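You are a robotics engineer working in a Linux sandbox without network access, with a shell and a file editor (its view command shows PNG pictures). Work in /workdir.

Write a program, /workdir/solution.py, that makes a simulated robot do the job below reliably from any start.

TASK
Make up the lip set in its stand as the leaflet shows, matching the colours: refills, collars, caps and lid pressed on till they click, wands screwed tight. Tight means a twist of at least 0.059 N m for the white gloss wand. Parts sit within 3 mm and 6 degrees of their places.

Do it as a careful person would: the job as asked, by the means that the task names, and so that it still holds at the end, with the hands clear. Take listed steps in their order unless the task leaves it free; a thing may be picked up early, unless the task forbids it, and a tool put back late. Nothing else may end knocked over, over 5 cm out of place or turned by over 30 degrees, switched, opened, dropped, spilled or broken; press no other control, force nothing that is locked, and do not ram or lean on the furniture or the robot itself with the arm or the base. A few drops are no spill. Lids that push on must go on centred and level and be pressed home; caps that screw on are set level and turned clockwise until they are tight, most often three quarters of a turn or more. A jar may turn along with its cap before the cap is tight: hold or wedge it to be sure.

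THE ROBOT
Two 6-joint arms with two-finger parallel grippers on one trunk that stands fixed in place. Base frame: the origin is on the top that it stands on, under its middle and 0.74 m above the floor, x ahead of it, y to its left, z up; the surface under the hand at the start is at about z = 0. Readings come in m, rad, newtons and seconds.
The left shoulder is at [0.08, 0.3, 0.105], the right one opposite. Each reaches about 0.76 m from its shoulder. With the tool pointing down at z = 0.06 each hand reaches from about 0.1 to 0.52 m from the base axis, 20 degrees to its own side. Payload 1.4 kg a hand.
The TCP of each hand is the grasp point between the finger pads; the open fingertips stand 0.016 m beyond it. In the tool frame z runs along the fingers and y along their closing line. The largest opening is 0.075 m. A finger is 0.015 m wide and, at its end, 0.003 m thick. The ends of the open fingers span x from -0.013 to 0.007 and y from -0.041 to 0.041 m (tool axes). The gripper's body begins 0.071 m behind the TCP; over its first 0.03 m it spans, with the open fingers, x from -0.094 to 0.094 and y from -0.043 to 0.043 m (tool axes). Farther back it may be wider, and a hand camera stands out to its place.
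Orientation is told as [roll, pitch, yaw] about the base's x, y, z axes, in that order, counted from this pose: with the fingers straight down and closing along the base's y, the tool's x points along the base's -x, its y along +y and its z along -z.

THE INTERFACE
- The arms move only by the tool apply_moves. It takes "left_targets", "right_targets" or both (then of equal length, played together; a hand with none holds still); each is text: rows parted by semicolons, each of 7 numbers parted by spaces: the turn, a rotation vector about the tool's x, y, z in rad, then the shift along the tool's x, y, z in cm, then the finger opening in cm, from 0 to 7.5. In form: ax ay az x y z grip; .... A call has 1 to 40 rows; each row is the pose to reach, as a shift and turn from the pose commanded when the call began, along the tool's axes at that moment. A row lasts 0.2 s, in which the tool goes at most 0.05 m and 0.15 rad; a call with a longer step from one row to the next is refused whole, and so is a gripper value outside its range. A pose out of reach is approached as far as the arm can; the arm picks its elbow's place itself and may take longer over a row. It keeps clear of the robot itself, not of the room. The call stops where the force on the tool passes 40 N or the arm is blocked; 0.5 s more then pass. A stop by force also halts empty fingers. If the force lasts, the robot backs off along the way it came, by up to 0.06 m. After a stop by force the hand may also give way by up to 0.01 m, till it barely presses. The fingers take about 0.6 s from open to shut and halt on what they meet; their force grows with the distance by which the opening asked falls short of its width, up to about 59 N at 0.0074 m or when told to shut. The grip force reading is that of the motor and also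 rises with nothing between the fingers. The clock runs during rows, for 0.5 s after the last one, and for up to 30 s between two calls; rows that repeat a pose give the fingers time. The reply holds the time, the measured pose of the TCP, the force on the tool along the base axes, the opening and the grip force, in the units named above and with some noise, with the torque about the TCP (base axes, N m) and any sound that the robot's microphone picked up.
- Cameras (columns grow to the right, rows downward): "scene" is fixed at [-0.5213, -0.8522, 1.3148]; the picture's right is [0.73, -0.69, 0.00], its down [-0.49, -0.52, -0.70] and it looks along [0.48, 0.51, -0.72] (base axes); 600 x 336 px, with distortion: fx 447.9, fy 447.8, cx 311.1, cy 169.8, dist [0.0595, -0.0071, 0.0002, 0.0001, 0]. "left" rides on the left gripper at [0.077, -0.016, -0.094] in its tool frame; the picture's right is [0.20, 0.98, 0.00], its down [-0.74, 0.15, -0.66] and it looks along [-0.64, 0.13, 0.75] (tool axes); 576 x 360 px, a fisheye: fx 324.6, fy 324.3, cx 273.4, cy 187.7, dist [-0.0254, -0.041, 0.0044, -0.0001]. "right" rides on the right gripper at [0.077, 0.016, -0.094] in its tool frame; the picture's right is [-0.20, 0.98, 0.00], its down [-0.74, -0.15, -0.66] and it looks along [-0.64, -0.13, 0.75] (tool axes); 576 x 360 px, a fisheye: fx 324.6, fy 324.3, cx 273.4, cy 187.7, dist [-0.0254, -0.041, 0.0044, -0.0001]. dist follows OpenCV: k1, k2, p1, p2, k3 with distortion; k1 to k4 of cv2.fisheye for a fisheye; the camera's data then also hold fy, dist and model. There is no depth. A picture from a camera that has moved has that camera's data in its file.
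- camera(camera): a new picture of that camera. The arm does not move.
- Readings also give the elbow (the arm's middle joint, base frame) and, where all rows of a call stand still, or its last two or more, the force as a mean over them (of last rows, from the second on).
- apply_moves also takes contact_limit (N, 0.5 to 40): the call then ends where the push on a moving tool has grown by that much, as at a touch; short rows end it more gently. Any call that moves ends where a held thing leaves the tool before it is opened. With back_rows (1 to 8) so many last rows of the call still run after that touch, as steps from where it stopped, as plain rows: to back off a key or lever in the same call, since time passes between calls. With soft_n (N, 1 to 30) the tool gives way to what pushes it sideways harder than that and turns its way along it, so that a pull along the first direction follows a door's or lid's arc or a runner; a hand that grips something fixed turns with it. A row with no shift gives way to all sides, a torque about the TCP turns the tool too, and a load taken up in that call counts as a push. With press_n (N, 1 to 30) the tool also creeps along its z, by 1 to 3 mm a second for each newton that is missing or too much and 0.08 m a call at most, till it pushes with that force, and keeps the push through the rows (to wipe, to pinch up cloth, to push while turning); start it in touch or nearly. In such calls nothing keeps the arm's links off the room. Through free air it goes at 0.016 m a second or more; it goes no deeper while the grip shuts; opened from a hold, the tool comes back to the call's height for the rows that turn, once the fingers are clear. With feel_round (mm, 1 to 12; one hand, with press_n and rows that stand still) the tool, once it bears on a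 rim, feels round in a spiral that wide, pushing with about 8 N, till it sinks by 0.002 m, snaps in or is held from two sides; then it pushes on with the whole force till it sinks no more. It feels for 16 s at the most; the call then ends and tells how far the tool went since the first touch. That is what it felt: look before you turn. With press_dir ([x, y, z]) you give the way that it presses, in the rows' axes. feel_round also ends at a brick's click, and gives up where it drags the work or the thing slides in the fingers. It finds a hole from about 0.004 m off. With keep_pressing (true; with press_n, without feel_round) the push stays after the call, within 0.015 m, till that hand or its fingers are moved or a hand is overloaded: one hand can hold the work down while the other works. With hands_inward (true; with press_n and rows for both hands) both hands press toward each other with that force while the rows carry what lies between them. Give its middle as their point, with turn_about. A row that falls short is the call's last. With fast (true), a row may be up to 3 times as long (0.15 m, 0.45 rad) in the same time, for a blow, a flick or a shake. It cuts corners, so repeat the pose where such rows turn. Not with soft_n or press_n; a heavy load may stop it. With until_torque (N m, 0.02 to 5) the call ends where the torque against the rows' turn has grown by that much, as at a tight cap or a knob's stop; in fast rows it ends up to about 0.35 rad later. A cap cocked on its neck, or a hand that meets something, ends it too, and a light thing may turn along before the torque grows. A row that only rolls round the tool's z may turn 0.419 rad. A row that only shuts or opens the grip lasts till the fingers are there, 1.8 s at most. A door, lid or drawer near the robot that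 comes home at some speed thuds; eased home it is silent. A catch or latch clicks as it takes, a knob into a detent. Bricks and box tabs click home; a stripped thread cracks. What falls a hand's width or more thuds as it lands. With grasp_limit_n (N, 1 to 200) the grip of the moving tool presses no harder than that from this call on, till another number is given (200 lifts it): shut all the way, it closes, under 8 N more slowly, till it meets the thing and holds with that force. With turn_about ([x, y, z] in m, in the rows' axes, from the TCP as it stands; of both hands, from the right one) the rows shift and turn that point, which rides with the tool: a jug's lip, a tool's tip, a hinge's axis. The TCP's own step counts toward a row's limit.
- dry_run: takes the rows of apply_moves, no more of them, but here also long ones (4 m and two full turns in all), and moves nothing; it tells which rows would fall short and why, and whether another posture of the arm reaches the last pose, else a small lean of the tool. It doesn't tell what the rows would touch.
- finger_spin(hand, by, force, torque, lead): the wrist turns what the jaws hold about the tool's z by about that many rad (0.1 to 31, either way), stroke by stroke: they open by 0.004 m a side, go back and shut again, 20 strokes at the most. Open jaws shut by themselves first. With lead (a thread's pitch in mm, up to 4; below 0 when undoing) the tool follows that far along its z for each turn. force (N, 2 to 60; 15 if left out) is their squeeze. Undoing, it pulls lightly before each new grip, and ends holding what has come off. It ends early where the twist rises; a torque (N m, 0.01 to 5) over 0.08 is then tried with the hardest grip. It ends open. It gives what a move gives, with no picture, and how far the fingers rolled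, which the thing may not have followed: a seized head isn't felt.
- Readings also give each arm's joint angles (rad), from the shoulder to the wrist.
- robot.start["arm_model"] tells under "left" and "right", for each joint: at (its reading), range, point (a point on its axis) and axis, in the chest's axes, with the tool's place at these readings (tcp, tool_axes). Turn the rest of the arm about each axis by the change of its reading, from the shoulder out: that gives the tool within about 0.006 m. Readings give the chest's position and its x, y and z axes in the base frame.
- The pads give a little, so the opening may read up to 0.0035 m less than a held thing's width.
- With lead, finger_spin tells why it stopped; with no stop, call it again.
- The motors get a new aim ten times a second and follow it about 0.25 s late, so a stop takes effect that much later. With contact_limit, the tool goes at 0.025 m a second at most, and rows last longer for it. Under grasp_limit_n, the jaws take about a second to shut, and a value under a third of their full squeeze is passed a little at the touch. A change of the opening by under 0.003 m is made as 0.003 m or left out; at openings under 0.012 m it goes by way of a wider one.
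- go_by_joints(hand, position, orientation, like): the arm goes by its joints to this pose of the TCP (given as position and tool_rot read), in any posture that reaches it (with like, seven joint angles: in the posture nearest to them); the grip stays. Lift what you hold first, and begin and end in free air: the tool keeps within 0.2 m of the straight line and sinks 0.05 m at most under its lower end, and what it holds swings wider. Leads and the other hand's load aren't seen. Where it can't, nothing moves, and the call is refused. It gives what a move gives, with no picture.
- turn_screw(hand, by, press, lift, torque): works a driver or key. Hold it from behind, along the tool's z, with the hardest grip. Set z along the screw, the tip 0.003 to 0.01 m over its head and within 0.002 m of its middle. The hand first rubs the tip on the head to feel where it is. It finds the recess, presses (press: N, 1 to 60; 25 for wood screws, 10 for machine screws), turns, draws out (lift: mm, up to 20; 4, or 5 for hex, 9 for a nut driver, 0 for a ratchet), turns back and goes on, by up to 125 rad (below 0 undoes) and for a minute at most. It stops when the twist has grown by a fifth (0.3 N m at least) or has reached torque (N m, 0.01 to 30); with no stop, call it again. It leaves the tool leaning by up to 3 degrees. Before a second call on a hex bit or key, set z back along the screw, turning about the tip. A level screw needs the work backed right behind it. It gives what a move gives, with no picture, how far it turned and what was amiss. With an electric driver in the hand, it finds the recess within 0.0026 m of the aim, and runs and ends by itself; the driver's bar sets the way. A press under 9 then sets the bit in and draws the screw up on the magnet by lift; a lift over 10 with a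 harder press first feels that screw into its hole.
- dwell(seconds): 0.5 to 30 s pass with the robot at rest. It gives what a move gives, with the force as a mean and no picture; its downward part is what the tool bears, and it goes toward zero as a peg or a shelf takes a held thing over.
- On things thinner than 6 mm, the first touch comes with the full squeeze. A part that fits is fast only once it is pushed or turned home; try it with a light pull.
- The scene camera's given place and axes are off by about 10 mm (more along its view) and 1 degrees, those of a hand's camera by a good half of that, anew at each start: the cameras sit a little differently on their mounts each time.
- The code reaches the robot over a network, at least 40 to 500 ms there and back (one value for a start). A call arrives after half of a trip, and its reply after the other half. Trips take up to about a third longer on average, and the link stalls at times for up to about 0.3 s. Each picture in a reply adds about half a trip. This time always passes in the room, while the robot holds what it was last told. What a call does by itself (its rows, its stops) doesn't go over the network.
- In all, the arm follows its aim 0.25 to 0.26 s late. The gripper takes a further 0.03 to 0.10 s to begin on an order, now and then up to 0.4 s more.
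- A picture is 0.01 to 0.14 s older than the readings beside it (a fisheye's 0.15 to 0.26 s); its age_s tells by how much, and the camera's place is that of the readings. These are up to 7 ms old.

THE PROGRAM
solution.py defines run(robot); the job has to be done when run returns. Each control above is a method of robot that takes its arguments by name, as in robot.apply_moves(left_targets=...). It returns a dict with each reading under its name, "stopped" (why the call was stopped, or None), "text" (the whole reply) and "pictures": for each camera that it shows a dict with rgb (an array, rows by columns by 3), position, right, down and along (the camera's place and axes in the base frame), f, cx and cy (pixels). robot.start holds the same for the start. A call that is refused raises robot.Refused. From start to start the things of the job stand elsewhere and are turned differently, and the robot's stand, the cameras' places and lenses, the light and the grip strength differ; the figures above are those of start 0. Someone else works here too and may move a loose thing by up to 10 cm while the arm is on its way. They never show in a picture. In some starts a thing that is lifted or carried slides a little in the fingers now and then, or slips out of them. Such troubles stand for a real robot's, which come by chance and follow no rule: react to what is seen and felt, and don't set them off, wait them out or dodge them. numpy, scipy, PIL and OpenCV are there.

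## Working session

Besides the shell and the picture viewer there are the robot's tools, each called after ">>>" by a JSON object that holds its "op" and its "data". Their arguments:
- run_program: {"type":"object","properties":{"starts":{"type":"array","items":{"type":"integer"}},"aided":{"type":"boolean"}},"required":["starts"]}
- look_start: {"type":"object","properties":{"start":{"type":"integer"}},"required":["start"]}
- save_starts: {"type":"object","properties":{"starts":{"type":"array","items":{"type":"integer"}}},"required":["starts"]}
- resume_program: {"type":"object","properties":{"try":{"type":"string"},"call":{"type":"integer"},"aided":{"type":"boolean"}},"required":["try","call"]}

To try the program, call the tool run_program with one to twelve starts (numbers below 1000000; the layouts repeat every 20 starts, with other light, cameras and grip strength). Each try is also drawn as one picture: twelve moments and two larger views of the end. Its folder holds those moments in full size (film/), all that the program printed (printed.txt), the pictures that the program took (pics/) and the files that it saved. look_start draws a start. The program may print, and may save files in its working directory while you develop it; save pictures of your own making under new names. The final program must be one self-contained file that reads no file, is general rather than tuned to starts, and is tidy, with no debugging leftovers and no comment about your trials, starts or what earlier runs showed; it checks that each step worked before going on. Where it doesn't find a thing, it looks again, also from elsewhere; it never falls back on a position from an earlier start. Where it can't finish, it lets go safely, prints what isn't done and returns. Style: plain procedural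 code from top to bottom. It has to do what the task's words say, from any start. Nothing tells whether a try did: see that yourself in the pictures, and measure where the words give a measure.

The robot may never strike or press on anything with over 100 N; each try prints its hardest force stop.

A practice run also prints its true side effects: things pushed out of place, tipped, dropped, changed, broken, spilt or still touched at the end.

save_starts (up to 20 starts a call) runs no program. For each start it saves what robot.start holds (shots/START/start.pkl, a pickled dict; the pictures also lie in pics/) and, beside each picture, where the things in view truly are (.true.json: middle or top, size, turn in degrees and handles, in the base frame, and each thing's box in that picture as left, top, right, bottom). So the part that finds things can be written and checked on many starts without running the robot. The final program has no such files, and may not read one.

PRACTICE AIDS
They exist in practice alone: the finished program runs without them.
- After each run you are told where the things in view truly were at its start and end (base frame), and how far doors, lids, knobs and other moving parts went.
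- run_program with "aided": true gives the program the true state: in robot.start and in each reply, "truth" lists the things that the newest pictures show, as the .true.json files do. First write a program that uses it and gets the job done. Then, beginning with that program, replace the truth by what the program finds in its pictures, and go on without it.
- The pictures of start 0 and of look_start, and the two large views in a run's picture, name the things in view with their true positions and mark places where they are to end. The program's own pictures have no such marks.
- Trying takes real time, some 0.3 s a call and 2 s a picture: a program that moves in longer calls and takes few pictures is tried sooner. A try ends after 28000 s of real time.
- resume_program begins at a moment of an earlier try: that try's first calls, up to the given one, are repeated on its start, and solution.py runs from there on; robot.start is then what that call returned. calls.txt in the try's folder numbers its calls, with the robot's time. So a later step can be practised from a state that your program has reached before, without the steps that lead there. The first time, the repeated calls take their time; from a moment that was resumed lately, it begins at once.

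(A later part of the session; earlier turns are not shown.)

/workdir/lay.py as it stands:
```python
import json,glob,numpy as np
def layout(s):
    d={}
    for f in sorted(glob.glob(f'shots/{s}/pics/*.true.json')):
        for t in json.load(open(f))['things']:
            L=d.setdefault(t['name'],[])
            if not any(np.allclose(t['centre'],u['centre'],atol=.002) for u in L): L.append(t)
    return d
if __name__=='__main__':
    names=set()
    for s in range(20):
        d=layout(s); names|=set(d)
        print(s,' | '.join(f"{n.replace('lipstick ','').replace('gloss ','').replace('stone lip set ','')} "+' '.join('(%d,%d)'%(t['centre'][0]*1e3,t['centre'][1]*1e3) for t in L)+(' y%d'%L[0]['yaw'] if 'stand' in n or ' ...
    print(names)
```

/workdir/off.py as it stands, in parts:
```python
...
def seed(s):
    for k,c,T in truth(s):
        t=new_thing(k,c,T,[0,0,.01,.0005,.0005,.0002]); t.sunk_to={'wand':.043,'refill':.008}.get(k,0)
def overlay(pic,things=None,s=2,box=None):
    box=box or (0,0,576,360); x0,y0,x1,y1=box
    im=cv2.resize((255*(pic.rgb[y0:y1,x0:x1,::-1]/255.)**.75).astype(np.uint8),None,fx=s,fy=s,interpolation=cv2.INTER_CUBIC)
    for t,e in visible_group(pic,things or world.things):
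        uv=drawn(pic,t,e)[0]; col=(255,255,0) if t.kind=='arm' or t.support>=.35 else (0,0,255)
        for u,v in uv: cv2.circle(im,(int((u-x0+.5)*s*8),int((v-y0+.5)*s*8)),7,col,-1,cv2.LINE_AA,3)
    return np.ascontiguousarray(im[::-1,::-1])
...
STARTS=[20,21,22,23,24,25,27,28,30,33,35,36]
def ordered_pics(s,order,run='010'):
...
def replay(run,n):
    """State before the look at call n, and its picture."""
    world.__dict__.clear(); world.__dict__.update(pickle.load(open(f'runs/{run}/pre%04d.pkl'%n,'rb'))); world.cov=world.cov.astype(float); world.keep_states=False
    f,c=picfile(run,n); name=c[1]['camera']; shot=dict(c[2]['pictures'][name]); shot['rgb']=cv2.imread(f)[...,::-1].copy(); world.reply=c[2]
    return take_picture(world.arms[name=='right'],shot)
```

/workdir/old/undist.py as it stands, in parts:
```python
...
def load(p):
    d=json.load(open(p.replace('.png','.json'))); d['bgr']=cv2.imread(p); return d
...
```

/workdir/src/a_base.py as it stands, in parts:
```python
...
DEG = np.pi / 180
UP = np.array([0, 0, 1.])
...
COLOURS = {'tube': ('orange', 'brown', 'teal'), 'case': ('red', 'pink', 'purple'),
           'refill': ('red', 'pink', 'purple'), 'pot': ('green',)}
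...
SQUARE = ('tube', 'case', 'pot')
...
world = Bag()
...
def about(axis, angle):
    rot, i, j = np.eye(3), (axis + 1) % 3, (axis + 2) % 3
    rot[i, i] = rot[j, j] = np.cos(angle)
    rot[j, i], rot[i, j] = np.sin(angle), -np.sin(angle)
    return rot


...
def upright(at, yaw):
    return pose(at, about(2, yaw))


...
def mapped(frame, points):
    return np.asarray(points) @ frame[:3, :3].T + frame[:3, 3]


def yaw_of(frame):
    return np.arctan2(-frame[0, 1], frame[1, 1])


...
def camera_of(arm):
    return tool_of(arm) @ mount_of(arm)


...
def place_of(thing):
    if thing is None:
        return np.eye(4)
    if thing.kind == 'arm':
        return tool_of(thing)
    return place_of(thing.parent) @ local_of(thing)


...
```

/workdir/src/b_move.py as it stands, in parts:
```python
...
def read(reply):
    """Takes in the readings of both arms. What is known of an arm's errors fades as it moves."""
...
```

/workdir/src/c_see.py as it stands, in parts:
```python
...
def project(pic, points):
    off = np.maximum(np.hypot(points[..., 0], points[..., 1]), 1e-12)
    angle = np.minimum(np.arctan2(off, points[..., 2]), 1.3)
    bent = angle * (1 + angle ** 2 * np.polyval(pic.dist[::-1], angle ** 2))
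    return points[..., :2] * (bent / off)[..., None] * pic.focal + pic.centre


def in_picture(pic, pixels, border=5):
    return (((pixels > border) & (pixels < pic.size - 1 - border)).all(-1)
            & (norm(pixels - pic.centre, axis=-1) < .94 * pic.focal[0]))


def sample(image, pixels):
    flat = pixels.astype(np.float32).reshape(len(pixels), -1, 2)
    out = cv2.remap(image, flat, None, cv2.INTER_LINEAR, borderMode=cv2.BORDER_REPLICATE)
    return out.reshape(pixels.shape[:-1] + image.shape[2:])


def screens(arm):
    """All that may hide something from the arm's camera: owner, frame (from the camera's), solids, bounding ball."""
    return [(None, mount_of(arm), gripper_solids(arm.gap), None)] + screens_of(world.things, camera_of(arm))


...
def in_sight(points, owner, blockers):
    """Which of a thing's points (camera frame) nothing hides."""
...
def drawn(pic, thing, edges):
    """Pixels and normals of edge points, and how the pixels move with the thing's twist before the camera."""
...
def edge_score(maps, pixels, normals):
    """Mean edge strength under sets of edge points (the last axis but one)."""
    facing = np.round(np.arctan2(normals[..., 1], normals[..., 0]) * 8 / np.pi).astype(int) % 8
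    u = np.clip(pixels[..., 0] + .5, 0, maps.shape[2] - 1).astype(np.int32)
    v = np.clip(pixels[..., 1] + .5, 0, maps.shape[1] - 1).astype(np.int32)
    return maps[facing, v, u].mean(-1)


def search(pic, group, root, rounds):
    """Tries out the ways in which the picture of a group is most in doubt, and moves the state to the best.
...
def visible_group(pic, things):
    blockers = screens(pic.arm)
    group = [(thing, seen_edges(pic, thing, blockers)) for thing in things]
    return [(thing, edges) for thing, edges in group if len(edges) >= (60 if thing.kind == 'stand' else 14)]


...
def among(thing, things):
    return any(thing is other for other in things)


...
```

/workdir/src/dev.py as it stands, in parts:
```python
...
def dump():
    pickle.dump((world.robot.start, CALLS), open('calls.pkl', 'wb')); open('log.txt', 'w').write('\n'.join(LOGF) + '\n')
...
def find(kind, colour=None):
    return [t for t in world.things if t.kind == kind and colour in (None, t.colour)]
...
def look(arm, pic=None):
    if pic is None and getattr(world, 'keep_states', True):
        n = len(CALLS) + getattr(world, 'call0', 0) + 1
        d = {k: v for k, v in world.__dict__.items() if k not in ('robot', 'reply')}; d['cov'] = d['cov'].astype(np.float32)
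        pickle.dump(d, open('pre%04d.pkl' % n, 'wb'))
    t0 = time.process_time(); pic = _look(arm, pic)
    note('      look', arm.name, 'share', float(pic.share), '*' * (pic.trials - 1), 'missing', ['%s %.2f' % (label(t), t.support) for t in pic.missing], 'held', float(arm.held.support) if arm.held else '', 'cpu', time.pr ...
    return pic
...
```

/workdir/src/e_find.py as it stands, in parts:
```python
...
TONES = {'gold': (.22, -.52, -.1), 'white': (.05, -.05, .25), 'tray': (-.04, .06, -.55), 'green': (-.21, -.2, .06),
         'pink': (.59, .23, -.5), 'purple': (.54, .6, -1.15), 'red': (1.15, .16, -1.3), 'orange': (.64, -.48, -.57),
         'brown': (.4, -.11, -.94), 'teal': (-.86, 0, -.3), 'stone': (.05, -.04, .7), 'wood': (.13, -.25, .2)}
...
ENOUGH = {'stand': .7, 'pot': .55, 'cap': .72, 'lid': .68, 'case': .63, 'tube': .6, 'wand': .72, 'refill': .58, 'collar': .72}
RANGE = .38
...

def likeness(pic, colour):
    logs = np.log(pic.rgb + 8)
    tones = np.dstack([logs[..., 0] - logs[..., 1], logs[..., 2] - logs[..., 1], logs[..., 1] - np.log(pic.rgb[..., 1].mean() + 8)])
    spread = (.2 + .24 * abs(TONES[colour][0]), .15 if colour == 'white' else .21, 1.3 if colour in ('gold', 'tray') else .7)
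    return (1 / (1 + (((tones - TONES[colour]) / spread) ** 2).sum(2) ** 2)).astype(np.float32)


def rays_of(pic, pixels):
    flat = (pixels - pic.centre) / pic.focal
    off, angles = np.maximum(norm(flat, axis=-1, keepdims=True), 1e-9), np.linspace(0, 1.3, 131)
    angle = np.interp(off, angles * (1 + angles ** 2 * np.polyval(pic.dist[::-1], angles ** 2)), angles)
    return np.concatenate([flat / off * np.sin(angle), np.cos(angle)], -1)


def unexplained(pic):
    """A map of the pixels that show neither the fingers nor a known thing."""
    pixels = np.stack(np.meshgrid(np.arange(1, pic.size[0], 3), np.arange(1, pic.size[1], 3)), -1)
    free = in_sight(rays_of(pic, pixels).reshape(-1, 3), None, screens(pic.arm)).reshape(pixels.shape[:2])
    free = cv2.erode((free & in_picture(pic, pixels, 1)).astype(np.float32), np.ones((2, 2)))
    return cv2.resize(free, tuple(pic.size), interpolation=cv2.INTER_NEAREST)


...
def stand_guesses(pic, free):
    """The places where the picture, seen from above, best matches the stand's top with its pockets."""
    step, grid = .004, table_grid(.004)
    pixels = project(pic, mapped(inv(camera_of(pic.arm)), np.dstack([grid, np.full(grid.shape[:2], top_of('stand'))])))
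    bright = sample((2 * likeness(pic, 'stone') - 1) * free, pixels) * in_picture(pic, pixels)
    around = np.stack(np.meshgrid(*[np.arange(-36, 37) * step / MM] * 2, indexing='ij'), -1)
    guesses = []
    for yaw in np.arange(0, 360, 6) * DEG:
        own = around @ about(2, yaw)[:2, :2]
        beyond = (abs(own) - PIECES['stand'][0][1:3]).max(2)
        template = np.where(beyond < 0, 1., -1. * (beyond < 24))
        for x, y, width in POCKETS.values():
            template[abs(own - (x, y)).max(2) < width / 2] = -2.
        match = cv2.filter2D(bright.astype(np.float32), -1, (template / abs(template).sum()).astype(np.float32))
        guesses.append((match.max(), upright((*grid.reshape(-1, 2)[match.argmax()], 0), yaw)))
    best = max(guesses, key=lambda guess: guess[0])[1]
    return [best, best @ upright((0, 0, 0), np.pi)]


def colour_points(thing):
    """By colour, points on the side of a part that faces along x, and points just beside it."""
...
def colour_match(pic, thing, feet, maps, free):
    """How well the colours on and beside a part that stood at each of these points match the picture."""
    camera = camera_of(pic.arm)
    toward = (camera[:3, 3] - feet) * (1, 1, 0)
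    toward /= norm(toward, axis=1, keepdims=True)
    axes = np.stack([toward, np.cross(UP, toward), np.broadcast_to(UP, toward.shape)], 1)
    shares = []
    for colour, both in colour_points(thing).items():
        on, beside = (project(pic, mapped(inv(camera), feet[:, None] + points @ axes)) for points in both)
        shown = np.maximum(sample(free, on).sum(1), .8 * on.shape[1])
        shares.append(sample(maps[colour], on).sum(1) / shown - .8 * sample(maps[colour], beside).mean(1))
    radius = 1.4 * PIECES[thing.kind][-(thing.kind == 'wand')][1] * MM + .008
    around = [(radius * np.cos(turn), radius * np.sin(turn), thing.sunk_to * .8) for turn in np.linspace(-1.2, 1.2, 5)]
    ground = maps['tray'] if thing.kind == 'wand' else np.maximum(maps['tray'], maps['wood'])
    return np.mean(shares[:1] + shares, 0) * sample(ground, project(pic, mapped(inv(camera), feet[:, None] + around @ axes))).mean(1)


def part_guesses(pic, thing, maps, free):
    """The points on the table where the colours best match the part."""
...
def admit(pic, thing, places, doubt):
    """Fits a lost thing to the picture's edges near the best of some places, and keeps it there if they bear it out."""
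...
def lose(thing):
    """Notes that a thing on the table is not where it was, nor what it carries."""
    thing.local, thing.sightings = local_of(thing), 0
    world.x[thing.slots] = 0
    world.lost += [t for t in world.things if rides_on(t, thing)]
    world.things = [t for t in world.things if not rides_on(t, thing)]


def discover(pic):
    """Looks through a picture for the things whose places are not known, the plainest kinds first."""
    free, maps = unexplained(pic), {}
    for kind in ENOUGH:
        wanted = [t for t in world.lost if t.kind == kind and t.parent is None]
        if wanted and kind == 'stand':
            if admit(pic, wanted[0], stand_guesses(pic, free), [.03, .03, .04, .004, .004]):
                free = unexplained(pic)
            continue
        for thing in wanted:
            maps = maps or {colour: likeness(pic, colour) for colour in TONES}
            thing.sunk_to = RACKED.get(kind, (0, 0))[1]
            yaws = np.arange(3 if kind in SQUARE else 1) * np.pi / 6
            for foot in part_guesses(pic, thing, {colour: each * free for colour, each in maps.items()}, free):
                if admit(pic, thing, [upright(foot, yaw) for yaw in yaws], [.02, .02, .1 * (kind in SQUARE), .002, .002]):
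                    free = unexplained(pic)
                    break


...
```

View /workdir/v/a.png

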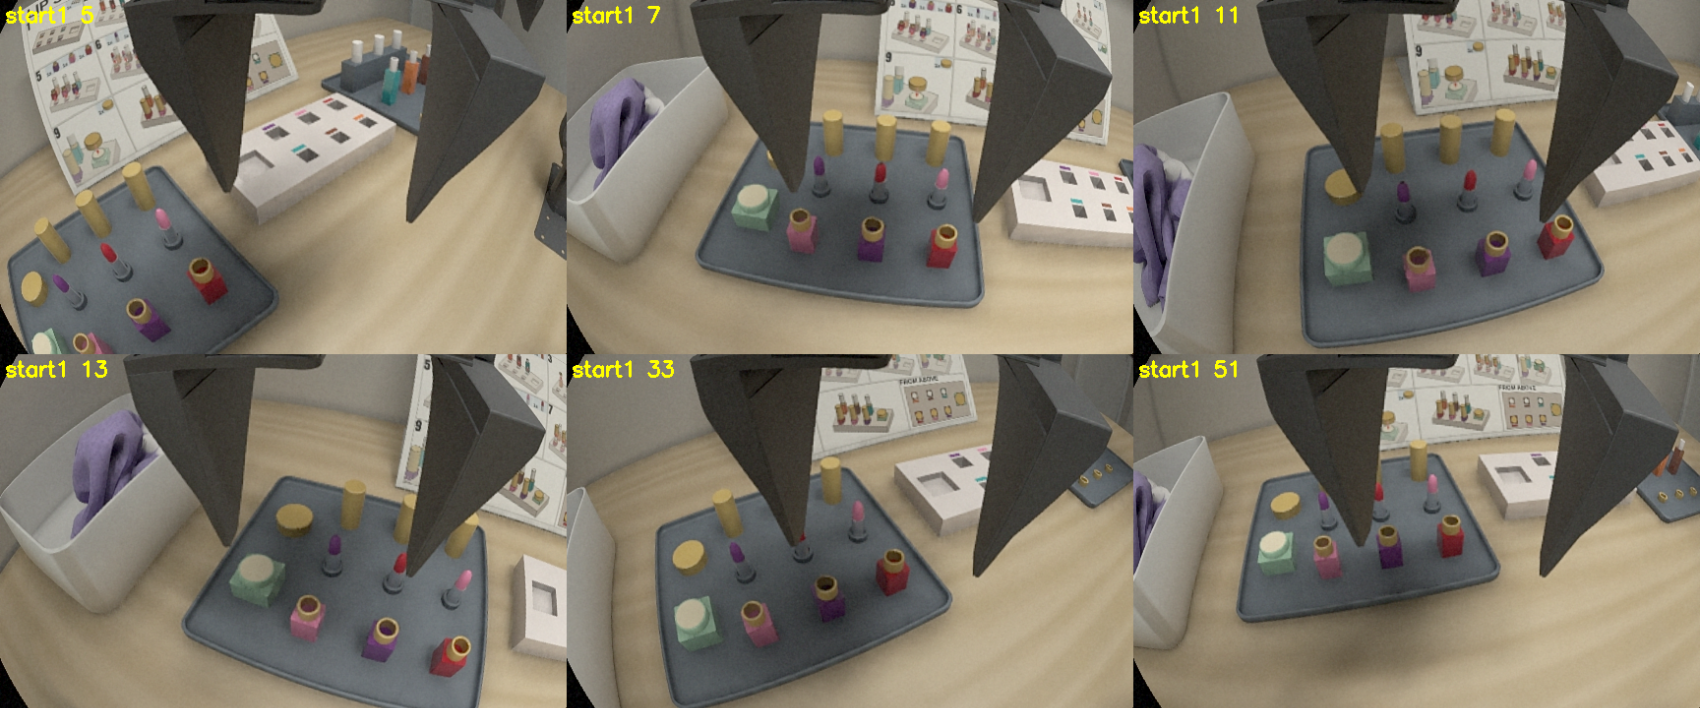

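```bash
cd /workdir && cat > t15.py <<'EOF'
exec(open('off.py').read())
run=sys.argv[1]; kind,col=sys.argv[2:4]; ims=[]
for n in map(int,sys.argv[4:]):
    pic=replay(run,n); look(pic.arm,pic); t=[t for t in world.lost+world.things if t.kind==kind and t.colour==col][0]
    if not among(t,world.lost): lose(t)
    t.home=None; free=unexplained(pic); maps={c:likeness(pic,c)*free for c in TONES}; G=part_guesses(pic,t,maps,free); out=[]
    E=dict(ENOUGH); ENOUGH[kind]=0
    for foot in G[:1]:
        for yaw in np.arange(6)*15*DEG:
            x,cov=world.x.copy(),world.cov.copy()
            admit(pic,t,[upright(foot,yaw)],[.02,.02,.1,.002,.002]); g=visible_group(pic,[t])
            out.append('%2.0f:%.2f/%.2f'%(yaw_of(place_of(t))/DEG%90,t.support,edge_score(pic.sharp,*drawn(pic,*g[0])[:2]))); 
            if yaw==0:
                u,v=drawn(pic,*g[0])[0].mean(0).astype(int); u=np.clip(u,40,535); v=np.clip(v,40,319); ims.append(overlay(pic,[t],4,(u-40,v-40,u+40,v+40)))
            lose(t); world.x,world.cov=x,cov
    ENOUGH.update(E); print(n,'grain %.1f'%pic.grain,len(G),G[:1]*1e3,out)
cv2.imwrite('v/a.png',np.hstack(ims))
EOF
python t15.py 024_start1 case purple 7 11 13 33 51;  python t15.py 024_start1 case red 7 13; grep -n "view\|teal tube" runs/024_start10/log.txt | cut -c1-120 | head -14
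```

```text
7 grain 3.2 0 [] []
11 grain 3.2 0 [] []
13 grain 3.2 0 [] []
33 grain 3.1 0 [] []
51 grain 3.0 0 [] []
7 grain 3.2 1 [[327.  82.   5.]] ['89:0.93/0.54', '89:0.93/0.55', '22:0.67/0.43', '49:0.72/0.40', '58:0.70/0.41', '89:0.93/0.54']
13 grain 3.2 1 [[324.  82.   5.]] ['89:0.95/0.57', '90:0.94/0.57', '18:0.74/0.51', '30:0.67/0.46', '88:0.95/0.57', '89:0.94/0.57']
2:[5 9s] view left [ 0.3 55.   0. ] known 6 unsure ['white stand', 'orange tube', 'brown tube', 'teal tube']
4:[7 14s] view left [  0.25  40.   -35.  ] known 14 unsure ['orange tube', 'brown tube', 'teal tube', 'gold collar']
6:[9 19s] view left [ 0.2 -5.  35. ] known 15 unsure ['orange tube', 'brown tube', 'teal tube', 'gold collar']
8:[11 22s] view left [ 0.25 25.    0.  ] known 15 unsure ['orange tube', 'brown tube', 'teal tube', 'gold collar']
10:[13 26s] view left [  0.25  25.   -35.  ] known 15 unsure ['orange tube', 'brown tube', 'teal tube', 'gold collar']
12:[16 35s] view right [ 0.3 55.   0. ] known 16 unsure ['orange tube', 'brown tube', 'teal tube', 'gold collar']
14:[18 40s] view right [  0.25  40.   -35.  ] known 20 unsure ['orange tube', 'brown tube', 'gold collar', 'white wand']
16:[20 44s] view right [ 0.2 -5.  35. ] known 21 unsure ['white wand']
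18:[22 47s] view right [ 0.25 25.    0.  ] known 21 unsure []
79:[90 140s] ==== teal tube white stand right tilt 8.00 cost 0.53 spot None
86:[103 158s] SETBACK the fingers missed the teal tube
89:[107 165s] view right [ 0.16 10.   35.  ] known 21 unsure ['teal tube']
91:[109 168s] view right [ 0.25 25.    0.  ] known 21 unsure []
92:[109 168s] ==== teal tube white stand right tilt 8.00 cost 0.60 spot NoneTraceback (most recent call last):
  File "/workdir/t15.py", line 17, in <module>
    cv2.imwrite('v/a.png',np.hstack(ims))
                          ~~~~~~~~~^^^^^
    return _nx.concatenate(arrs, 1, dtype=dtype, casting=casting)
           ~~~~~~~~~~~~~~~^^^^^^^^^^^^^^^^^^^^^^^^^^^^^^^^^^^^^^^
ValueError: need at least one array to concatenate
```

```bash
cd /workdir && cat > t16.py <<'EOF'
exec(open('off.py').read())
for run,n in (('024_start1',7),('024_start1',13),('024_start0',7),('024_start4',7),('024_start10',7)):
    pic=replay(run,n); look(pic.arm,pic)
    red=find('case','red')[0]; pink=find('case','pink')[0]; cam=camera_of(pic.arm)
    logs=np.log(pic.rgb+8); tones=np.dstack([logs[...,0]-logs[...,1],logs[...,2]-logs[...,1],logs[...,1]-np.log(pic.rgb[...,1].mean()+8)]).astype(np.float32)
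    out=[]
    for name,p in (('red',place_of(red)[:3,3]),('pink',place_of(pink)[:3,3]),('purple',(place_of(red)+place_of(pink))[:3,3]/2)):
        tw=(cam[:3,3]-p)*[1,1,0]; tw/=norm(tw); P=np.array([p+tw*.011+z*UP for z in (.008,.012,.016,.02)]); uv=project(pic,mapped(inv(cam),P))
        out.append('%s %s %s L%.2f'%(name,np.median(sample(tones,uv[None])[0],0),np.median(sample(pic.rgb,uv[None])[0],0).round(),sample(likeness(pic,name),uv[None]).mean()))
    print(run,n,pic.rgb.mean((0,1)).round(),*out)
EOF
python t16.py
```

```text
024_start1 7 [106.  98.  84.] red [ 1.14  0.16 -1.35] [77. 19. 25.] L0.99 pink [ 0.63  0.69 -1.59] [32. 14. 36.] L0.02 purple [-0.08  0.03 -0.45] [54. 59. 61.] L0.01
024_start1 13 [90. 84. 73.] red [ 0.89  0.1  -0.89] [85. 30. 34.] L0.68 pink [ 0.42  0.51 -0.89] [50. 30. 55.] L0.16 purple [-0.06  0.04 -0.07] [72. 77. 81.] L0.01Traceback (most recent call last):
  File "/workdir/t16.py", line 4, in <module>
    red=find('case','red')[0]; pink=find('case','pink')[0]; cam=camera_of(pic.arm)
                                    ~~~~~~~~~~~~~~~~~~~^^^
IndexError: list index out of range
```

```bash
cd /workdir && python - <<'EOF'
def sub(path, a, b):
    s=open(path).read(); assert s.count(a)==1,(path,a,s.count(a)); open(path,'w').write(s.replace(a,b))
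A,B,C,D,E,F=['src/'+n for n in ('a_base.py','b_move.py','c_see.py','d_plan.py','e_find.py','f_work.py')]
s=open(E).read(); i=s.index('def likeness('); j=s.index('def rays_of(')
s=s[:i]+'''def tones_of(pic):
    logs = np.log(pic.rgb + 8)
    return np.dstack([logs[..., 0] - logs[..., 1], logs[..., 2] - logs[..., 1], logs[..., 1] - np.log(pic.rgb[..., 1].mean() + 8)])


def likeness(tones, colour):
    spread = (.2 + .24 * abs(TONES[colour][0]), .15 if colour == 'white' else .21, 1.3 if colour in ('gold', 'tray') else .7)
    return (1 / (1 + (((tones - TONES[colour]) / spread) ** 2).sum(-1) ** 2)).astype(np.float32)


def facing(feet, camera):
    """Axes at each point, x toward the camera and z up."""
    toward = (camera[:3, 3] - feet) * (1, 1, 0)
    toward /= norm(toward, axis=1, keepdims=True)
    return np.stack([toward, np.cross(UP, toward), np.broadcast_to(UP, toward.shape)], 1)


def body_tone(pic, thing):
    """The tone of a coloured part, or None if too little of it shows."""
    camera, foot = camera_of(pic.arm), place_of(thing)[:3, 3]
    points = mapped(inv(camera), foot + colour_points(thing)[thing.colour][0] @ facing(foot[None], camera)[0])
    pixels = project(pic, points)
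    pixels = pixels[in_picture(pic, pixels) & in_sight(points, None, [each for each in screens(pic.arm) if each[0] is not thing])]
    return np.median(sample(tones_of(pic), pixels), 0) if len(pixels) > 5 else None


'''+s[j:]
s=s.replace("likeness(pic, 'stone')","likeness(tones_of(pic), 'stone')").replace("{colour: likeness(pic, colour) for colour in TONES}","{colour: likeness(tones, colour) for colour in TONES}")
s=s.replace("free, maps = unexplained(pic), {}","free, tones, maps = unexplained(pic), tones_of(pic), {}")
s=s.replace('''    camera = camera_of(pic.arm)
    toward = (camera[:3, 3] - feet) * (1, 1, 0)
    toward /= norm(toward, axis=1, keepdims=True)
    axes = np.stack([toward, np.cross(UP, toward), np.broadcast_to(UP, toward.shape)], 1)
    shares = []
''','''    camera, shares = camera_of(pic.arm), []
    axes = facing(feet, camera)
''')
open(E,'w').write(s)
EOF
cat > t17.py <<'EOF'
exec(open('off.py').read())
R=[]
for s in STARTS:
    gen=ordered_pics(s,[5,2,1,3,4,12,9,8,10,11]); seed(s)
    for i,pic in gen:
        look(pic.arm,pic)
        for t in pic.shown:
            if t.kind in COLOURS and t.support>.5 and norm((place_of(t)-camera_of(pic.arm))[:2,3])<RANGE:
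                tone=body_tone(pic,t)
                if tone is not None: R.append((s,t.kind,t.colour,tone))
for run in ('024_start0','024_start4','024_start10'):
    for f in sorted(glob.glob(f'runs/{run}/pre*.pkl'))[4::3]:
        pic=replay(run,int(f[-8:-4])); look(pic.arm,pic)
        for t in pic.shown:
            if t.kind in COLOURS and t.parent is None and t.support>.4 and norm((place_of(t)-camera_of(pic.arm))[:2,3])<RANGE:
                tone=body_tone(pic,t)
                if tone is not None: R.append((run,t.kind,t.colour,tone))
pickle.dump(R,open('tones2.pkl','wb'))
EOF
python t17.py; python - <<'EOF'
exec(open('/workdir/off.py').read())
R=pickle.load(open('tones2.pkl','rb'))
for k in COLOURS:
    for c in COLOURS[k]:
        T=np.array([r[3] for r in R if r[1:3]==(k,c)]); L=np.array([likeness(T,o) for o in COLOURS[k]]); own=COLOURS[k].index(c)
        print(k,c,len(T),'1%',np.percentile(T,1,0),'50%',np.median(T,0),'99%',np.percentile(T,99,0),'wrong',(L.argmax(0)!=own).sum(),'own min %.2f'%L[own].min())
EOF
```

```text
tube orange 50 1% [ 0.56 -0.66 -0.9 ] 50% [ 0.64 -0.51 -0.54] 99% [ 0.75 -0.27 -0.33] wrong 1 own min 0.20
tube brown 39 1% [ 0.3  -0.26 -1.28] 50% [ 0.42 -0.13 -0.92] 99% [ 0.56 -0.05 -0.67] wrong 0 own min 0.40
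tube teal 67 1% [-1.18 -0.1  -0.75] 50% [-0.86 -0.02 -0.29] 99% [-0.53  0.05 -0.08] wrong 0 own min 0.40
case red 108 1% [ 0.58  0.02 -2.05] 50% [ 1.06  0.11 -1.48] 99% [ 1.31  0.22 -0.81] wrong 6 own min 0.14
case pink 57 1% [ 0.44  0.13 -1.26] 50% [ 0.61  0.21 -0.75] 99% [ 0.73  0.3  -0.35] wrong 2 own min 0.31
case purple 89 1% [ 0.15  0.28 -1.76] 50% [ 0.49  0.53 -1.34] 99% [ 0.75  0.71 -0.78] wrong 7 own min 0.05
refill red 114 1% [ 1.01 -0.01 -1.69] 50% [ 1.28  0.14 -1.24] 99% [ 1.46  0.24 -0.82] wrong 1 own min 0.10
refill pink 138 1% [ 0.52  0.11 -0.76] 50% [ 0.61  0.2  -0.26] 99% [ 0.73  0.29 -0.03] wrong 0 own min 0.75
refill purple 98 1% [ 0.34  0.2  -1.47] 50% [ 0.6   0.62 -1.05] 99% [ 0.7   0.73 -0.75] wrong 3 own min 0.02
pot green 57 1% [-0.28 -0.29 -0.61] 50% [-0.21 -0.22 -0.03] 99% [-0.1  -0.13  0.24] wrong 0 own min 0.27
```

```bash
cd /workdir && python - <<'EOF'
exec(open('/workdir/off.py').read())
R=pickle.load(open('tones2.pkl','rb'))
for k in COLOURS:
    for c in COLOURS[k]:
        rows=[r for r in R if r[1:3]==(k,c)]; T=np.array([r[3] for r in rows]); h=np.arctan2(T[:,1],T[:,0])/DEG
        print(k,c,np.percentile(h,[0,2,10,50,90,98,100]).round(),'sat',np.percentile(norm(T[:,:2],axis=1),[0,5,50]), 'bright', np.percentile(T[:,2],[0,5,50,95,100]))
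for k,a,b in (('case','red','pink'),('refill','red','pink')):
  for s in sorted({r[0] for r in R},key=str):
    print(k,s,[np.array([r[3] for r in R if r[:3]==(s,k,c)]).reshape(-1,3).mean(0) for c in (a,b) if any(r[:3]==(s,k,c) for r in R)]) if k=='case' else 0
EOF
```

```text
tube orange [-44. -43. -42. -38. -32. -31. -19.] sat [0.59 0.66 0.83] bright [-0.92 -0.76 -0.54 -0.38 -0.31]
tube brown [-25. -25. -24. -18. -13.  -8.  -8.] sat [0.32 0.34 0.44] bright [-1.3  -1.2  -0.92 -0.73 -0.65]
tube teal [-180. -180. -178. -173.  180.  180.  180.] sat [0.41 0.59 0.86] bright [-0.78 -0.62 -0.29 -0.1  -0.06]
case red [ 0.  1.  2.  6. 11. 13. 14.] sat [0.45 0.7  1.07] bright [-2.27 -1.77 -1.48 -0.97 -0.66]
case pink [11. 11. 13. 19. 27. 30. 31.] sat [0.5  0.53 0.65] bright [-1.28 -0.98 -0.75 -0.4  -0.35]
case purple [36. 37. 39. 48. 55. 62. 69.] sat [0.31 0.45 0.74] bright [-1.8  -1.65 -1.34 -0.89 -0.67]
refill red [-2. -0.  2.  6. 10. 11. 11.] sat [0.53 1.1  1.29] bright [-1.76 -1.62 -1.24 -1.   -0.78]
refill pink [ 9.  9. 11. 18. 24. 27. 29.] sat [0.55 0.59 0.65] bright [-0.8  -0.66 -0.26 -0.09 -0.01]
refill purple [11. 34. 40. 46. 51. 54. 55.] sat [0.35 0.72 0.87] bright [-1.59 -1.4  -1.05 -0.86 -0.7 ]
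pot green [-155. -155. -149. -133. -121. -115. -111.] sat [0.24 0.26 0.31] bright [-0.79 -0.37 -0.03  0.21  0.27]
case 024_start0 [array([ 1.16,  0.05, -1.47], dtype=float32), array([ 0.67,  0.17, -0.77], dtype=float32)]
case 024_start10 [array([ 1.  ,  0.09, -1.5 ], dtype=float32), array([ 0.53,  0.22, -0.8 ], dtype=float32)]
case 024_start4 [array([ 1.02,  0.09, -1.51], dtype=float32), array([ 0.61,  0.19, -0.75], dtype=float32)]
case 20 [array([ 1.05,  0.15, -1.53], dtype=float32), array([ 0.58,  0.22, -0.75], dtype=float32)]
case 21 [array([ 0.93,  0.12, -1.37], dtype=float32), array([ 0.62,  0.2 , -0.84], dtype=float32)]
case 22 [array([ 1.06,  0.07, -1.45], dtype=float32), array([ 0.63,  0.18, -0.73], dtype=float32)]
case 23 [array([ 1.13,  0.14, -1.57], dtype=float32), array([ 0.57,  0.23, -0.54], dtype=float32)]
case 24 [array([ 0.98,  0.18, -1.49], dtype=float32), array([ 0.55,  0.26, -0.79], dtype=float32)]
case 25 [array([ 0.94,  0.19, -1.43], dtype=float32), array([ 0.52,  0.28, -0.68], dtype=float32)]
case 27 [array([ 1.01,  0.15, -1.39], dtype=float32), array([ 0.62,  0.22, -0.7 ], dtype=float32)]
case 28 [array([ 0.94,  0.16, -1.37], dtype=float32), array([ 0.53,  0.25, -0.52], dtype=float32)]
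case 30 [array([ 0.83,  0.13, -1.25], dtype=float32)]
case 33 [array([ 1.08,  0.15, -1.54], dtype=float32)]
case 35 [array([ 1.02,  0.12, -1.37], dtype=float32), array([ 0.61,  0.21, -0.66], dtype=float32)]
case 36 [array([ 0.98,  0.11, -1.34], dtype=float32), array([ 0.52,  0.2 , -0.64], dtype=float32)]
```

```bash
cd /workdir && cat > t18.py <<'EOF'
exec(open('off.py').read())
import re
ims=[]
for run in ('024_start10','024_start0','024_start4'):
    L=open(f'runs/{run}/log.txt').read().split('\n'); cur=None
    for i,l in enumerate(L):
        m=re.search(r'==== (\w+) (\w+)',l)
        if m: cur=m.groups(); k=0
        if cur and cur[1] in SQUARE and 'look' in l and k<3:
            k+=1; n=int(l[1:].split()[0]); pic=replay(run,n); look(pic.arm,pic); t=find(cur[1],cur[0])[0]; base=t.local; sc=[]
            for a in np.arange(0,90,7.5):
                t.local=base@upright((0,0,0),a*DEG); x=world.x.copy(); world.x[t.slots][3:]=about(2,-a*DEG)@x[t.slots][3:]; g=visible_group(pic,[t]); sc.append(edge_score(pic.sharp,*drawn(pic,*g[0])[:2]) if g else 0); world.x=x
            t.local=base; print(run[4:],n,cur[0],'%.2f'%t.support,(np.array(sc)*100).round().astype(int))
            if k==2 and cur[1]=='tube' and len(ims)<8:
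                u,v=drawn(pic,*visible_group(pic,[t])[0])[0].mean(0).astype(int); u=np.clip(u,50,525); v=np.clip(v,70,289); ims.append(overlay(pic,[t],4,(u-50,v-70,u+50,v+70)))
cv2.imwrite('v/a.png',np.vstack([np.hstack(ims[:4]),np.hstack(ims[4:8])]))
EOF
python t18.py
```

```text
start10 24 orange 0.88 [67 62 51 46 44 44 44 46 47 49 53 63]
start10 26 orange 0.79 [69 62 48 44 42 42 42 45 47 50 53 63]
start10 29 orange 0.79 [61 53 39 36 33 35 37 39 41 39 39 55]
start10 62 brown 0.87 [64 61 50 47 45 45 44 46 46 48 51 61]
start10 65 brown 0.86 [65 60 49 45 44 44 45 46 46 48 47 59]
start10 67 brown 0.61 [52 48 32 30 29 28 34 34 36 34 33 45]
start10 92 teal 0.55 [37 40 42 47 53 52 47 44 42 38 36 37]
start10 94 teal 0.35 [34 37 40 43 51 49 44 39 38 35 31 35]
start10 98 teal 0.31 [35 39 43 49 57 52 46 44 41 39 35 38]
start10 111 teal 0.87 [64 59 48 44 42 43 43 44 46 49 51 61]
start10 113 teal 0.79 [66 58 46 44 42 41 43 45 47 49 50 60]
start10 116 teal 0.76 [53 45 31 31 28 28 33 33 36 34 32 45]
start0 24 orange 0.86 [55 52 44 39 38 38 37 38 39 40 41 50]
start0 26 orange 0.79 [55 51 41 37 36 36 37 38 39 39 40 49]
start0 29 orange 0.48 [41 37 27 24 23 22 24 26 28 27 25 35]
start0 60 brown 0.94 [51 45 37 35 34 34 34 35 36 38 41 49]
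start0 62 brown 0.82 [49 43 34 34 33 33 33 34 35 36 37 46]
start0 64 brown 0.59 [38 32 26 24 24 25 26 27 27 28 26 35]
start0 93 teal 0.76 [50 49 41 37 36 36 36 38 38 39 40 46]
start0 95 teal 0.71 [47 45 37 35 33 34 35 36 36 37 36 45]
start0 97 teal 0.61 [40 36 28 26 25 24 28 29 30 30 27 35]
start0 533 red 0.98 [59 54 46 44 43 42 40 41 40 42 46 55]
start0 536 red 0.77 [54 49 39 40 39 37 36 35 36 36 40 46]
start0 540 red 0.65 [46 39 30 31 32 32 31 28 30 30 32 38]
start0 572 pink 0.90 [58 51 45 43 41 41 38 40 40 42 49 55]
start0 574 pink 0.78 [56 50 39 41 41 40 38 38 38 39 42 50]
start0 576 pink 0.69 [49 39 31 33 34 34 33 32 32 31 35 41]
start0 634 purple 0.98 [56 52 44 43 42 41 40 41 40 42 45 52]
start0 638 purple 0.89 [57 51 41 42 42 42 40 41 40 42 43 50]
start0 640 purple 0.57 [40 32 27 28 30 29 28 26 26 27 28 33]
start0 685 purple 0.95 [56 54 45 44 43 43 42 42 42 43 47 52]
start0 688 purple 0.82 [57 49 41 42 43 41 40 40 39 41 43 50]
start0 691 purple 0.90 [58 54 49 46 45 42 45 42 44 46 49 56]
start0 693 purple 0.95 [55 52 45 43 41 41 41 41 41 41 46 52]
start0 695 purple 0.79 [54 47 40 39 40 39 38 37 37 39 40 48]
start0 697 purple 0.78 [49 42 36 35 36 34 34 33 34 34 36 41]
start0 928 green 0.69 [55 45 39 37 35 35 36 36 35 37 39 46]
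start0 932 green 0.65 [51 38 34 31 31 30 32 30 31 33 35 38]
start0 934 green 0.59 [47 37 36 32 31 32 32 31 31 33 33 37]
start4 40 orange 0.84 [60 57 48 44 42 41 42 42 42 43 46 55]
start4 43 orange 0.81 [58 54 44 40 39 38 39 42 42 42 42 53]
start4 45 orange 0.70 [47 43 32 28 27 27 30 32 31 30 28 39]
start4 75 brown 0.88 [58 54 45 41 40 40 39 42 42 43 46 55]
start4 78 brown 0.82 [57 52 42 39 38 38 40 41 42 41 42 53]
start4 80 brown 0.64 [43 37 28 25 24 25 26 28 28 26 26 35]
start4 114 teal 0.81 [58 52 44 41 40 40 40 42 43 46 47 57]
start4 116 teal 0.78 [59 51 42 40 40 39 39 42 43 45 47 57]
start4 118 teal 0.57 [49 38 30 27 25 26 28 31 33 32 28 43]
start4 547 red 0.95 [52 46 39 34 33 33 33 34 34 34 38 45]
start4 551 red 0.75 [45 40 35 34 34 35 35 36 35 36 35 45]
start4 553 red 0.55 [38 33 29 27 28 27 28 28 30 28 30 36]
start4 584 pink 0.91 [44 39 32 33 34 32 32 30 31 32 36 42]
start4 586 pink 0.67 [42 37 28 30 31 31 30 29 28 28 31 37]
start4 589 pink 0.57 [37 31 28 24 25 25 26 25 25 25 27 32]
start4 627 purple 0.80 [48 41 35 32 32 32 31 34 34 34 36 42]
start4 632 purple 0.69 [44 38 34 32 32 32 34 33 34 33 35 42]
start4 635 purple 0.45 [34 31 29 28 28 28 29 28 30 29 29 36]
```

View /workdir/v/a.png

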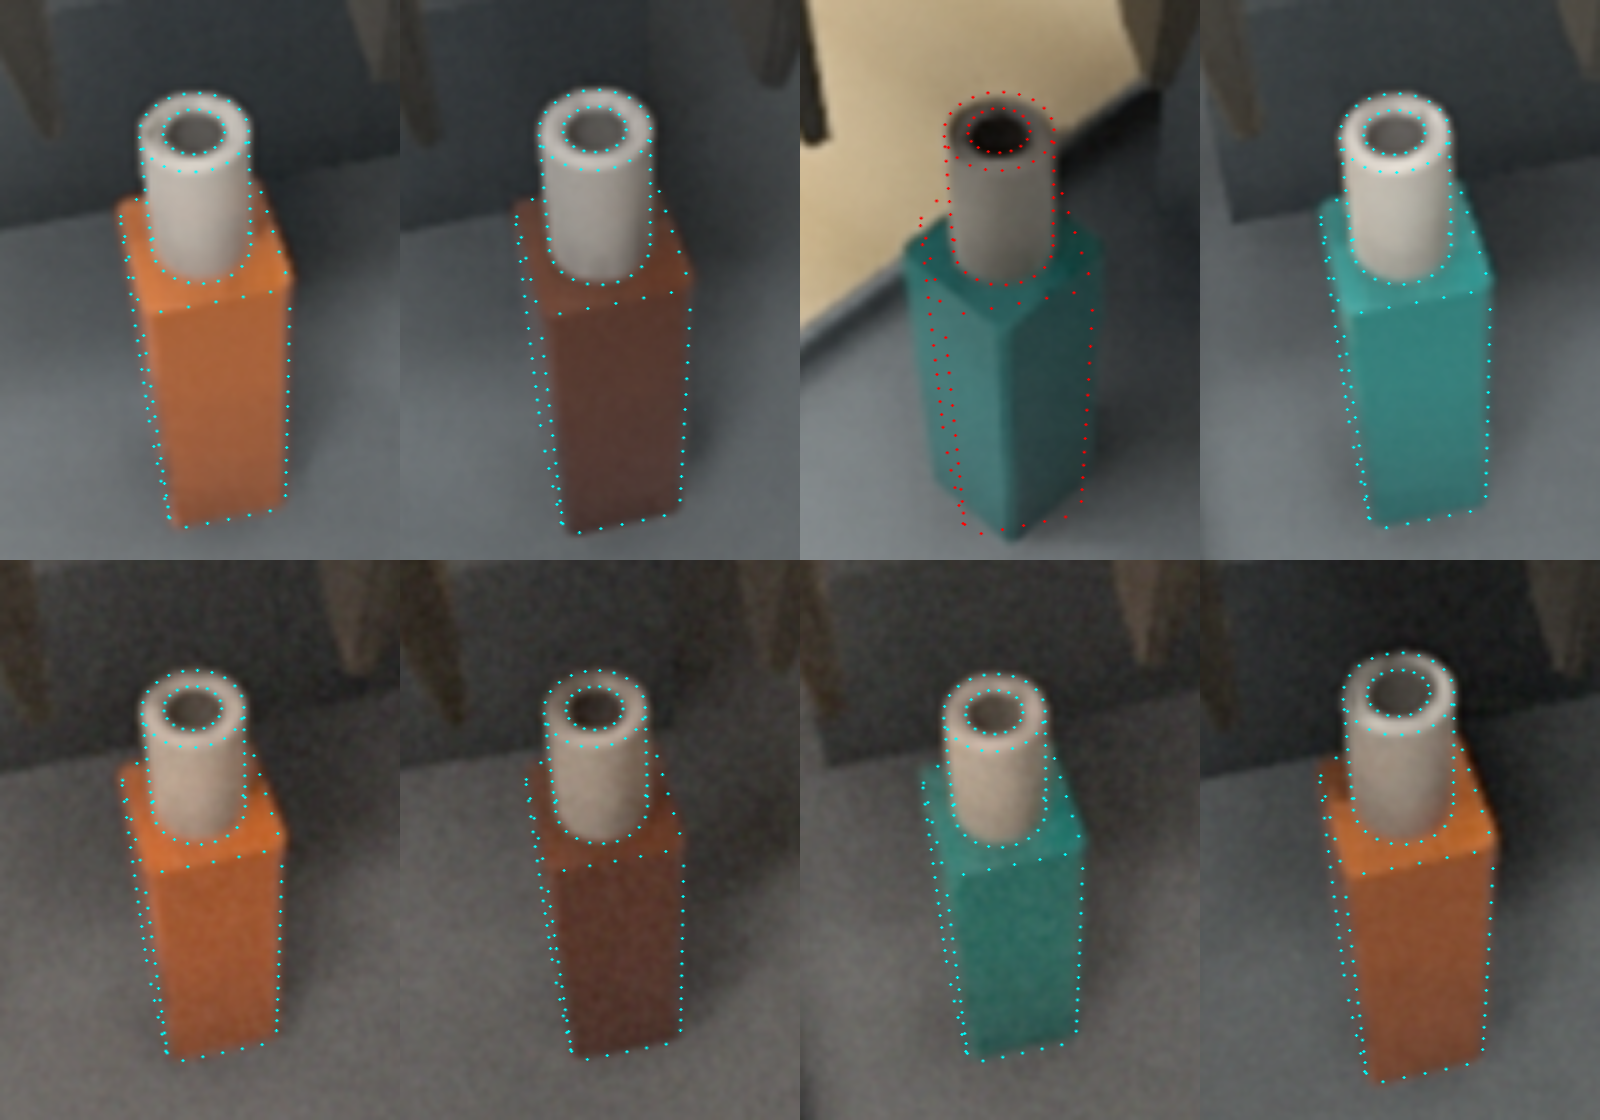

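```bash
cd /workdir && for s in 0 4 10; do grep ENTERED runs/024_start$s/log.txt | awk '{printf "%s:%s ", $5,$6}'; echo; done; grep -v "look " runs/024_start0/log.txt | sed -n '/==== purple case/,/==== red refill/p' | cut -c1-170 | head -48;  grep -v "look " runs/024_start0/log.txt | sed -n '/==== gold lid/,/SETBACK/p' | cut -c1-170 | head -40
```

```text
tube:0 tube:0 tube:0 collar:0 collar:0 collar:0 wand:0 wand:0 wand:0 case:0 case:3 case:0 case:0 refill:0 refill:0 refill:0 cap:0 cap:0 cap:0 pot:0 lid:0 lid:0 
tube:0 tube:0 tube:0 collar:0 collar:0 collar:0 wand:0 wand:0 wand:0 case:0 case:1 case:0 refill:0 refill:0 
tube:0 tube:0 tube:0 collar:1 
[632 1132s] ==== purple case white stand left tilt 12.00 cost 0.83 spot None
[638 1143s] pick h 31.00 miss [-1.68 -6.2   0.06 -0.48  0.24 -0.65] sup 0.89
[640 1145s] pick h 3.00 miss [-4.6  -2.54  0.32 -0.54  0.48 -0.64] sup 0.57
[644 1152s] closed gap 21.30 force 28.00 miss [-4.63  4.84 -0.81  0.02  0.23  0.81]
[645 1154s] checkpoint 645
[649 1162s] over [11.19 18.64  2.19  0.32  3.05  5.62] in hand [  7.13 -26.62   5.51   0.1    0.43   0.79] sup 0.69 1.00
[656 1173s]   hover [-79.52 -77.94   3.92   2.23  -1.64   5.62] sup 0.80 1.00 ERR [ 1.58 -0.52 -0.51] tilt 5
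[657 1177s]    slid [-57.11 -57.95   6.39  -0.05   3.04  -2.58] [0.3, -1.7, 1.8]
[658 1180s]    righted [-9.09 -7.99  1.39  1.38  1.24 -4.16] [-4.8, 7.2, -3.9]
[659 1180s]    seen [-11.91 -27.28   0.89   2.28   0.51  -3.29] 0.80 0.99 ERR [ 1.91 -0.44 -0.3 ] tilt 2
[659 1180s] ENTERED purple case 0
[660 1181s]    sink F 0 short 15.50 off [-17.64 -33.45  -1.19   3.62  -1.45] F [-5.8, 8.3, -2.8] None 
[661 1182s]    sink F 3 short 15.31 off [-13.87 -28.29  -2.29   2.15  -0.54] F [-5.6, 8.6, -2.8] None 
[662 1184s]    sink F 6 short 13.88 off [-10.12 -21.13  -3.36   1.09  -0.24] F [-2.7, 4.0, 2.3] None 
[663 1185s]    sink F 6 short 13.78 off [-10.12 -21.13  -3.36   1.14  -0.33] F [0.2, 1.9, 3.5] None 
[664 1186s]    sink F 9 short 1.85 off [-3.53 -6.92 -1.75  1.4   0.06] F [1.1, -0.2, 2.5] None 
[665 1187s]    sink F 9 short -1.58 off [-4.45 -7.99 -1.    1.37 -0.42] F [4.0, -5.7, 13.0] None 
[666 1188s]    sink F 9 short -1.86 off [ -7.24 -15.12  -1.79   1.38  -0.69] F [3.5, -5.5, 13.8] None 
[668 1190s]   pressed 8.35 0.77 ERR [ 1.4  -0.34 -0.66] tilt 2
[668 1190s] SETBACK the purple case is stuck on its way
[668 1190s] checkpoint 668
[679 1211s] put down [ 0.8   1.89  0.72 -0.44  0.53 -0.03]
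[683 1215s] ==== purple case white stand left tilt 16.00 cost 0.72 spot None
[688 1224s] SETBACK the green pot is not where it was
[688 1224s] checkpoint 688
[691 1231s] view left [ 0.2 -5.  35. ] known 21 unsure []
[691 1231s] ==== purple case white stand left tilt 16.00 cost 0.72 spot None
[695 1238s] pick h 31.00 miss [ 2.85 -7.68 -0.04 -3.31 -0.46  0.02] sup 0.79
[697 1240s] pick h 3.00 miss [ 1.18 -2.79 -0.55  0.11  0.58  0.2 ] sup 0.78
[700 1246s] closed gap 21.30 force 25.90 miss [ 1.59  4.89 -0.34  1.01  0.63 -0.08]
[701 1247s] checkpoint 701
[705 1256s] over [13.04 24.28  4.63 -1.34  1.3   5.99] in hand [ 20.01 -19.73   4.59  -0.02   0.73   1.45] sup 0.62 0.99
[711 1265s]   hover [-74.   -79.57   5.4    1.91  -0.87   6.1 ] sup 0.68 1.00 ERR [ 0.6  -0.78 -0.02] tilt 5
[712 1270s]    slid [-57.37 -59.44   5.19  -0.62   2.46  -2.07] [-1.5, 0.0, 2.5]
[713 1272s]    righted [-14.45  -2.52   1.94   0.91  -0.    -6.16] [1.7, -0.6, -0.2]
[714 1272s]    seen [-18.    21.2    4.01   0.54   0.38  -6.03] 0.67 1.00 ERR [ 1.28 -0.09 -0.04] tilt 2
[714 1272s] ENTERED purple case 0
[715 1274s]    sink F 0 short 0.20 off [-14.71  17.32  -1.56  -0.09  -0.9 ] F [4.1, -6.2, 3.4] None 
[716 1275s]    sink F 0 short -0.58 off [-16.18   7.21  -2.49  -0.12  -1.06] F [3.2, -6.4, 7.5] None 
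[717 1276s]    sink F 3 short -1.09 off [-11.27   5.39  -4.14   0.06  -1.27] F [3.8, -3.5, 9.5] None 
[719 1277s]   pressed -0.50 0.66 ERR [ 1.46 -0.42 -0.5 ] tilt 1
[722 1281s] left case [ -6.61 -21.81  -9.99   0.14  -0.14   0.97] 0.72 snaps 0 ERR [-0.22 -0.1   0.96] tilt 0
[722 1281s] checkpoint 722
[722 1281s] ==== red refill red case left tilt 8.00 cost 0.06 spot None
[967 1691s] ==== gold lid green pot left tilt 20.00 cost 1.09 spot None
[971 1701s] pick h 20.50 miss [ 0.61 -8.98 -0.5  -1.61  0.14 -1.45] sup 0.81
[973 1703s] pick h 3.00 miss [ 0.9  -2.38 -0.12  0.3   0.23 -1.42] sup 0.73
[976 1708s] closed gap 39.10 force 28.30 miss [ 1.65  1.54  1.74  0.81 -0.51 -0.81]
[977 1710s] checkpoint 977
[981 1719s] over [  1.53 -35.37   2.34  -1.21   0.02  11.02] in hand [ 3.46 11.22  0.1  -0.74  0.13  0.81] sup 0.70 0.63
[990 1734s]   hover [-25.04 -78.05   0.65  -1.03   0.08   5.87] sup 0.55 0.54 
[991 1738s]    slid [-20.24 -63.61   1.45   0.01  -0.41  -5.22] [-4.2, 4.9, 3.8]
[992 1740s]    righted [ 2.37 -1.09 -0.63 -1.22  0.17 -5.39] [-0.4, 0.7, 0.8]
[993 1740s]    seen [  0.28 -50.85  -2.28  -0.34  -0.15  -4.72] 0.79 0.76 
[993 1740s] ENTERED gold lid 0
[994 1742s]    sink F 0 short 24.09 off [-19.54 -75.54  -2.97   5.79  -3.56] F [-7.9, 9.8, -3.9] None 
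[995 1743s]    sink F 3 short 30.53 off [ -4.61 -34.58  -2.7    0.33  -1.4 ] F [-7.7, 10.0, -4.0] None 
[996 1744s]    sink F 6 short 24.94 off [ 7.1  10.13 -2.33 -5.48  0.16] F [-6.9, 8.6, -3.4] None 
[997 1745s]    sink F 6 short 14.67 off [ 17.81  39.83  -1.32 -11.38   2.6 ] F [2.6, -3.1, 2.3] None 
[998 1747s]    sink F 6 short 7.29 off [ 15.97  38.19   0.14 -10.62   2.16] F [6.4, -9.4, 6.5] None 
[999 1748s]    sink F 6 short 6.70 off [ 11.47  28.37  -2.41 -10.2    2.02] F [5.3, -7.1, 8.9] None 
[1000 1749s]    sink F 9 short 5.49 off [  9.57  28.43  -2.99 -10.65   1.76] F [4.8, -6.4, 11.0] None 
[1001 1750s]    sink F 9 short 3.35 off [  6.66  30.44  -2.82 -10.85   1.21] F [4.0, -5.0, 10.2] None 
[1002 1751s]    sink F 9 short 2.54 off [  5.76  28.45  -3.14 -10.14   1.03] F [4.6, -5.9, 10.9] None 
[1003 1752s]    sink F 12 short 1.74 off [  4.91  25.53  -2.47 -10.13   0.9 ] F [3.1, -5.6, 15.3] None 
[1004 1754s]    sink F 15 short 1.03 off [  2.93  27.54  -4.02 -10.54   0.89] F [0.3, -1.0, 13.5] None 
[1005 1755s]    sink F 18 short 0.00 off [  1.98  28.54  -4.29 -10.75   0.21] F [-2.2, 2.8, 14.1] None 
[1006 1756s]    sink F 18 short -0.72 off [ -1.91  30.49  -5.41 -11.12  -0.27] F [-0.4, -0.5, 16.0] None 
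[1007 1757s]    sink F 21 short -2.44 off [ -2.91  32.53  -5.65 -11.47  -0.54] F [0.9, -2.5, 21.9] None 
[1008 1758s]    sink F 21 short -2.74 off [ -2.82  30.58  -5.68 -11.56  -0.72] F [-3.7, 3.2, 16.7] None 
[1009 1760s]    sink F 24 short -4.76 off [ -3.02  37.66  -6.52 -13.02  -0.64] F [-1.5, 0.1, 22.1] None 
[1010 1761s]    sink F 24 short -5.17 off [ -4.94  37.65  -7.09 -13.02  -0.67] F [0.7, -1.2, 24.0] None 
[1011 1762s] SETBACK the gold lid did not click
[1026 1788s] ==== gold lid green pot left tilt 20.00 cost 1.09 spot None
[1031 1796s] pick h 20.50 miss [-0.77 -2.24 -0.71  0.32 -0.36 -0.87] sup 0.77
[1034 1800s] pick h 3.00 miss [ 1.68 -2.61  5.35 -0.62 -0.02 -0.24] sup 0.73
[1036 1804s] closed gap 38.80 force 27.00 miss [ 1.03  3.43  3.46  0.67 -0.01  0.11]
[1037 1806s] checkpoint 1037
[1041 1815s] over [ 5.99 59.67 -6.   -3.95 -0.54  6.42] in hand [ 3.18 43.14 -0.13 -0.72  0.01  1.72] sup 0.81 0.73
[1048 1827s]   hover [-28.38 -59.87   3.7   -1.86   1.04   2.5 ] sup 0.77 0.74 
[1049 1831s]    slid [-27.62 -57.68   4.16   0.69   0.21  -4.7 ] [-4.9, 5.6, 1.0]
[1050 1833s]    righted [-5.62 -0.24  2.86 -0.68  0.28 -6.24] [-4.9, 6.2, -2.6]
[1051 1833s]    seen [-11.18   2.54  -0.06  -0.7   -0.41  -5.26] 0.80 0.81 
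[1051 1833s] ENTERED gold lid 0
```

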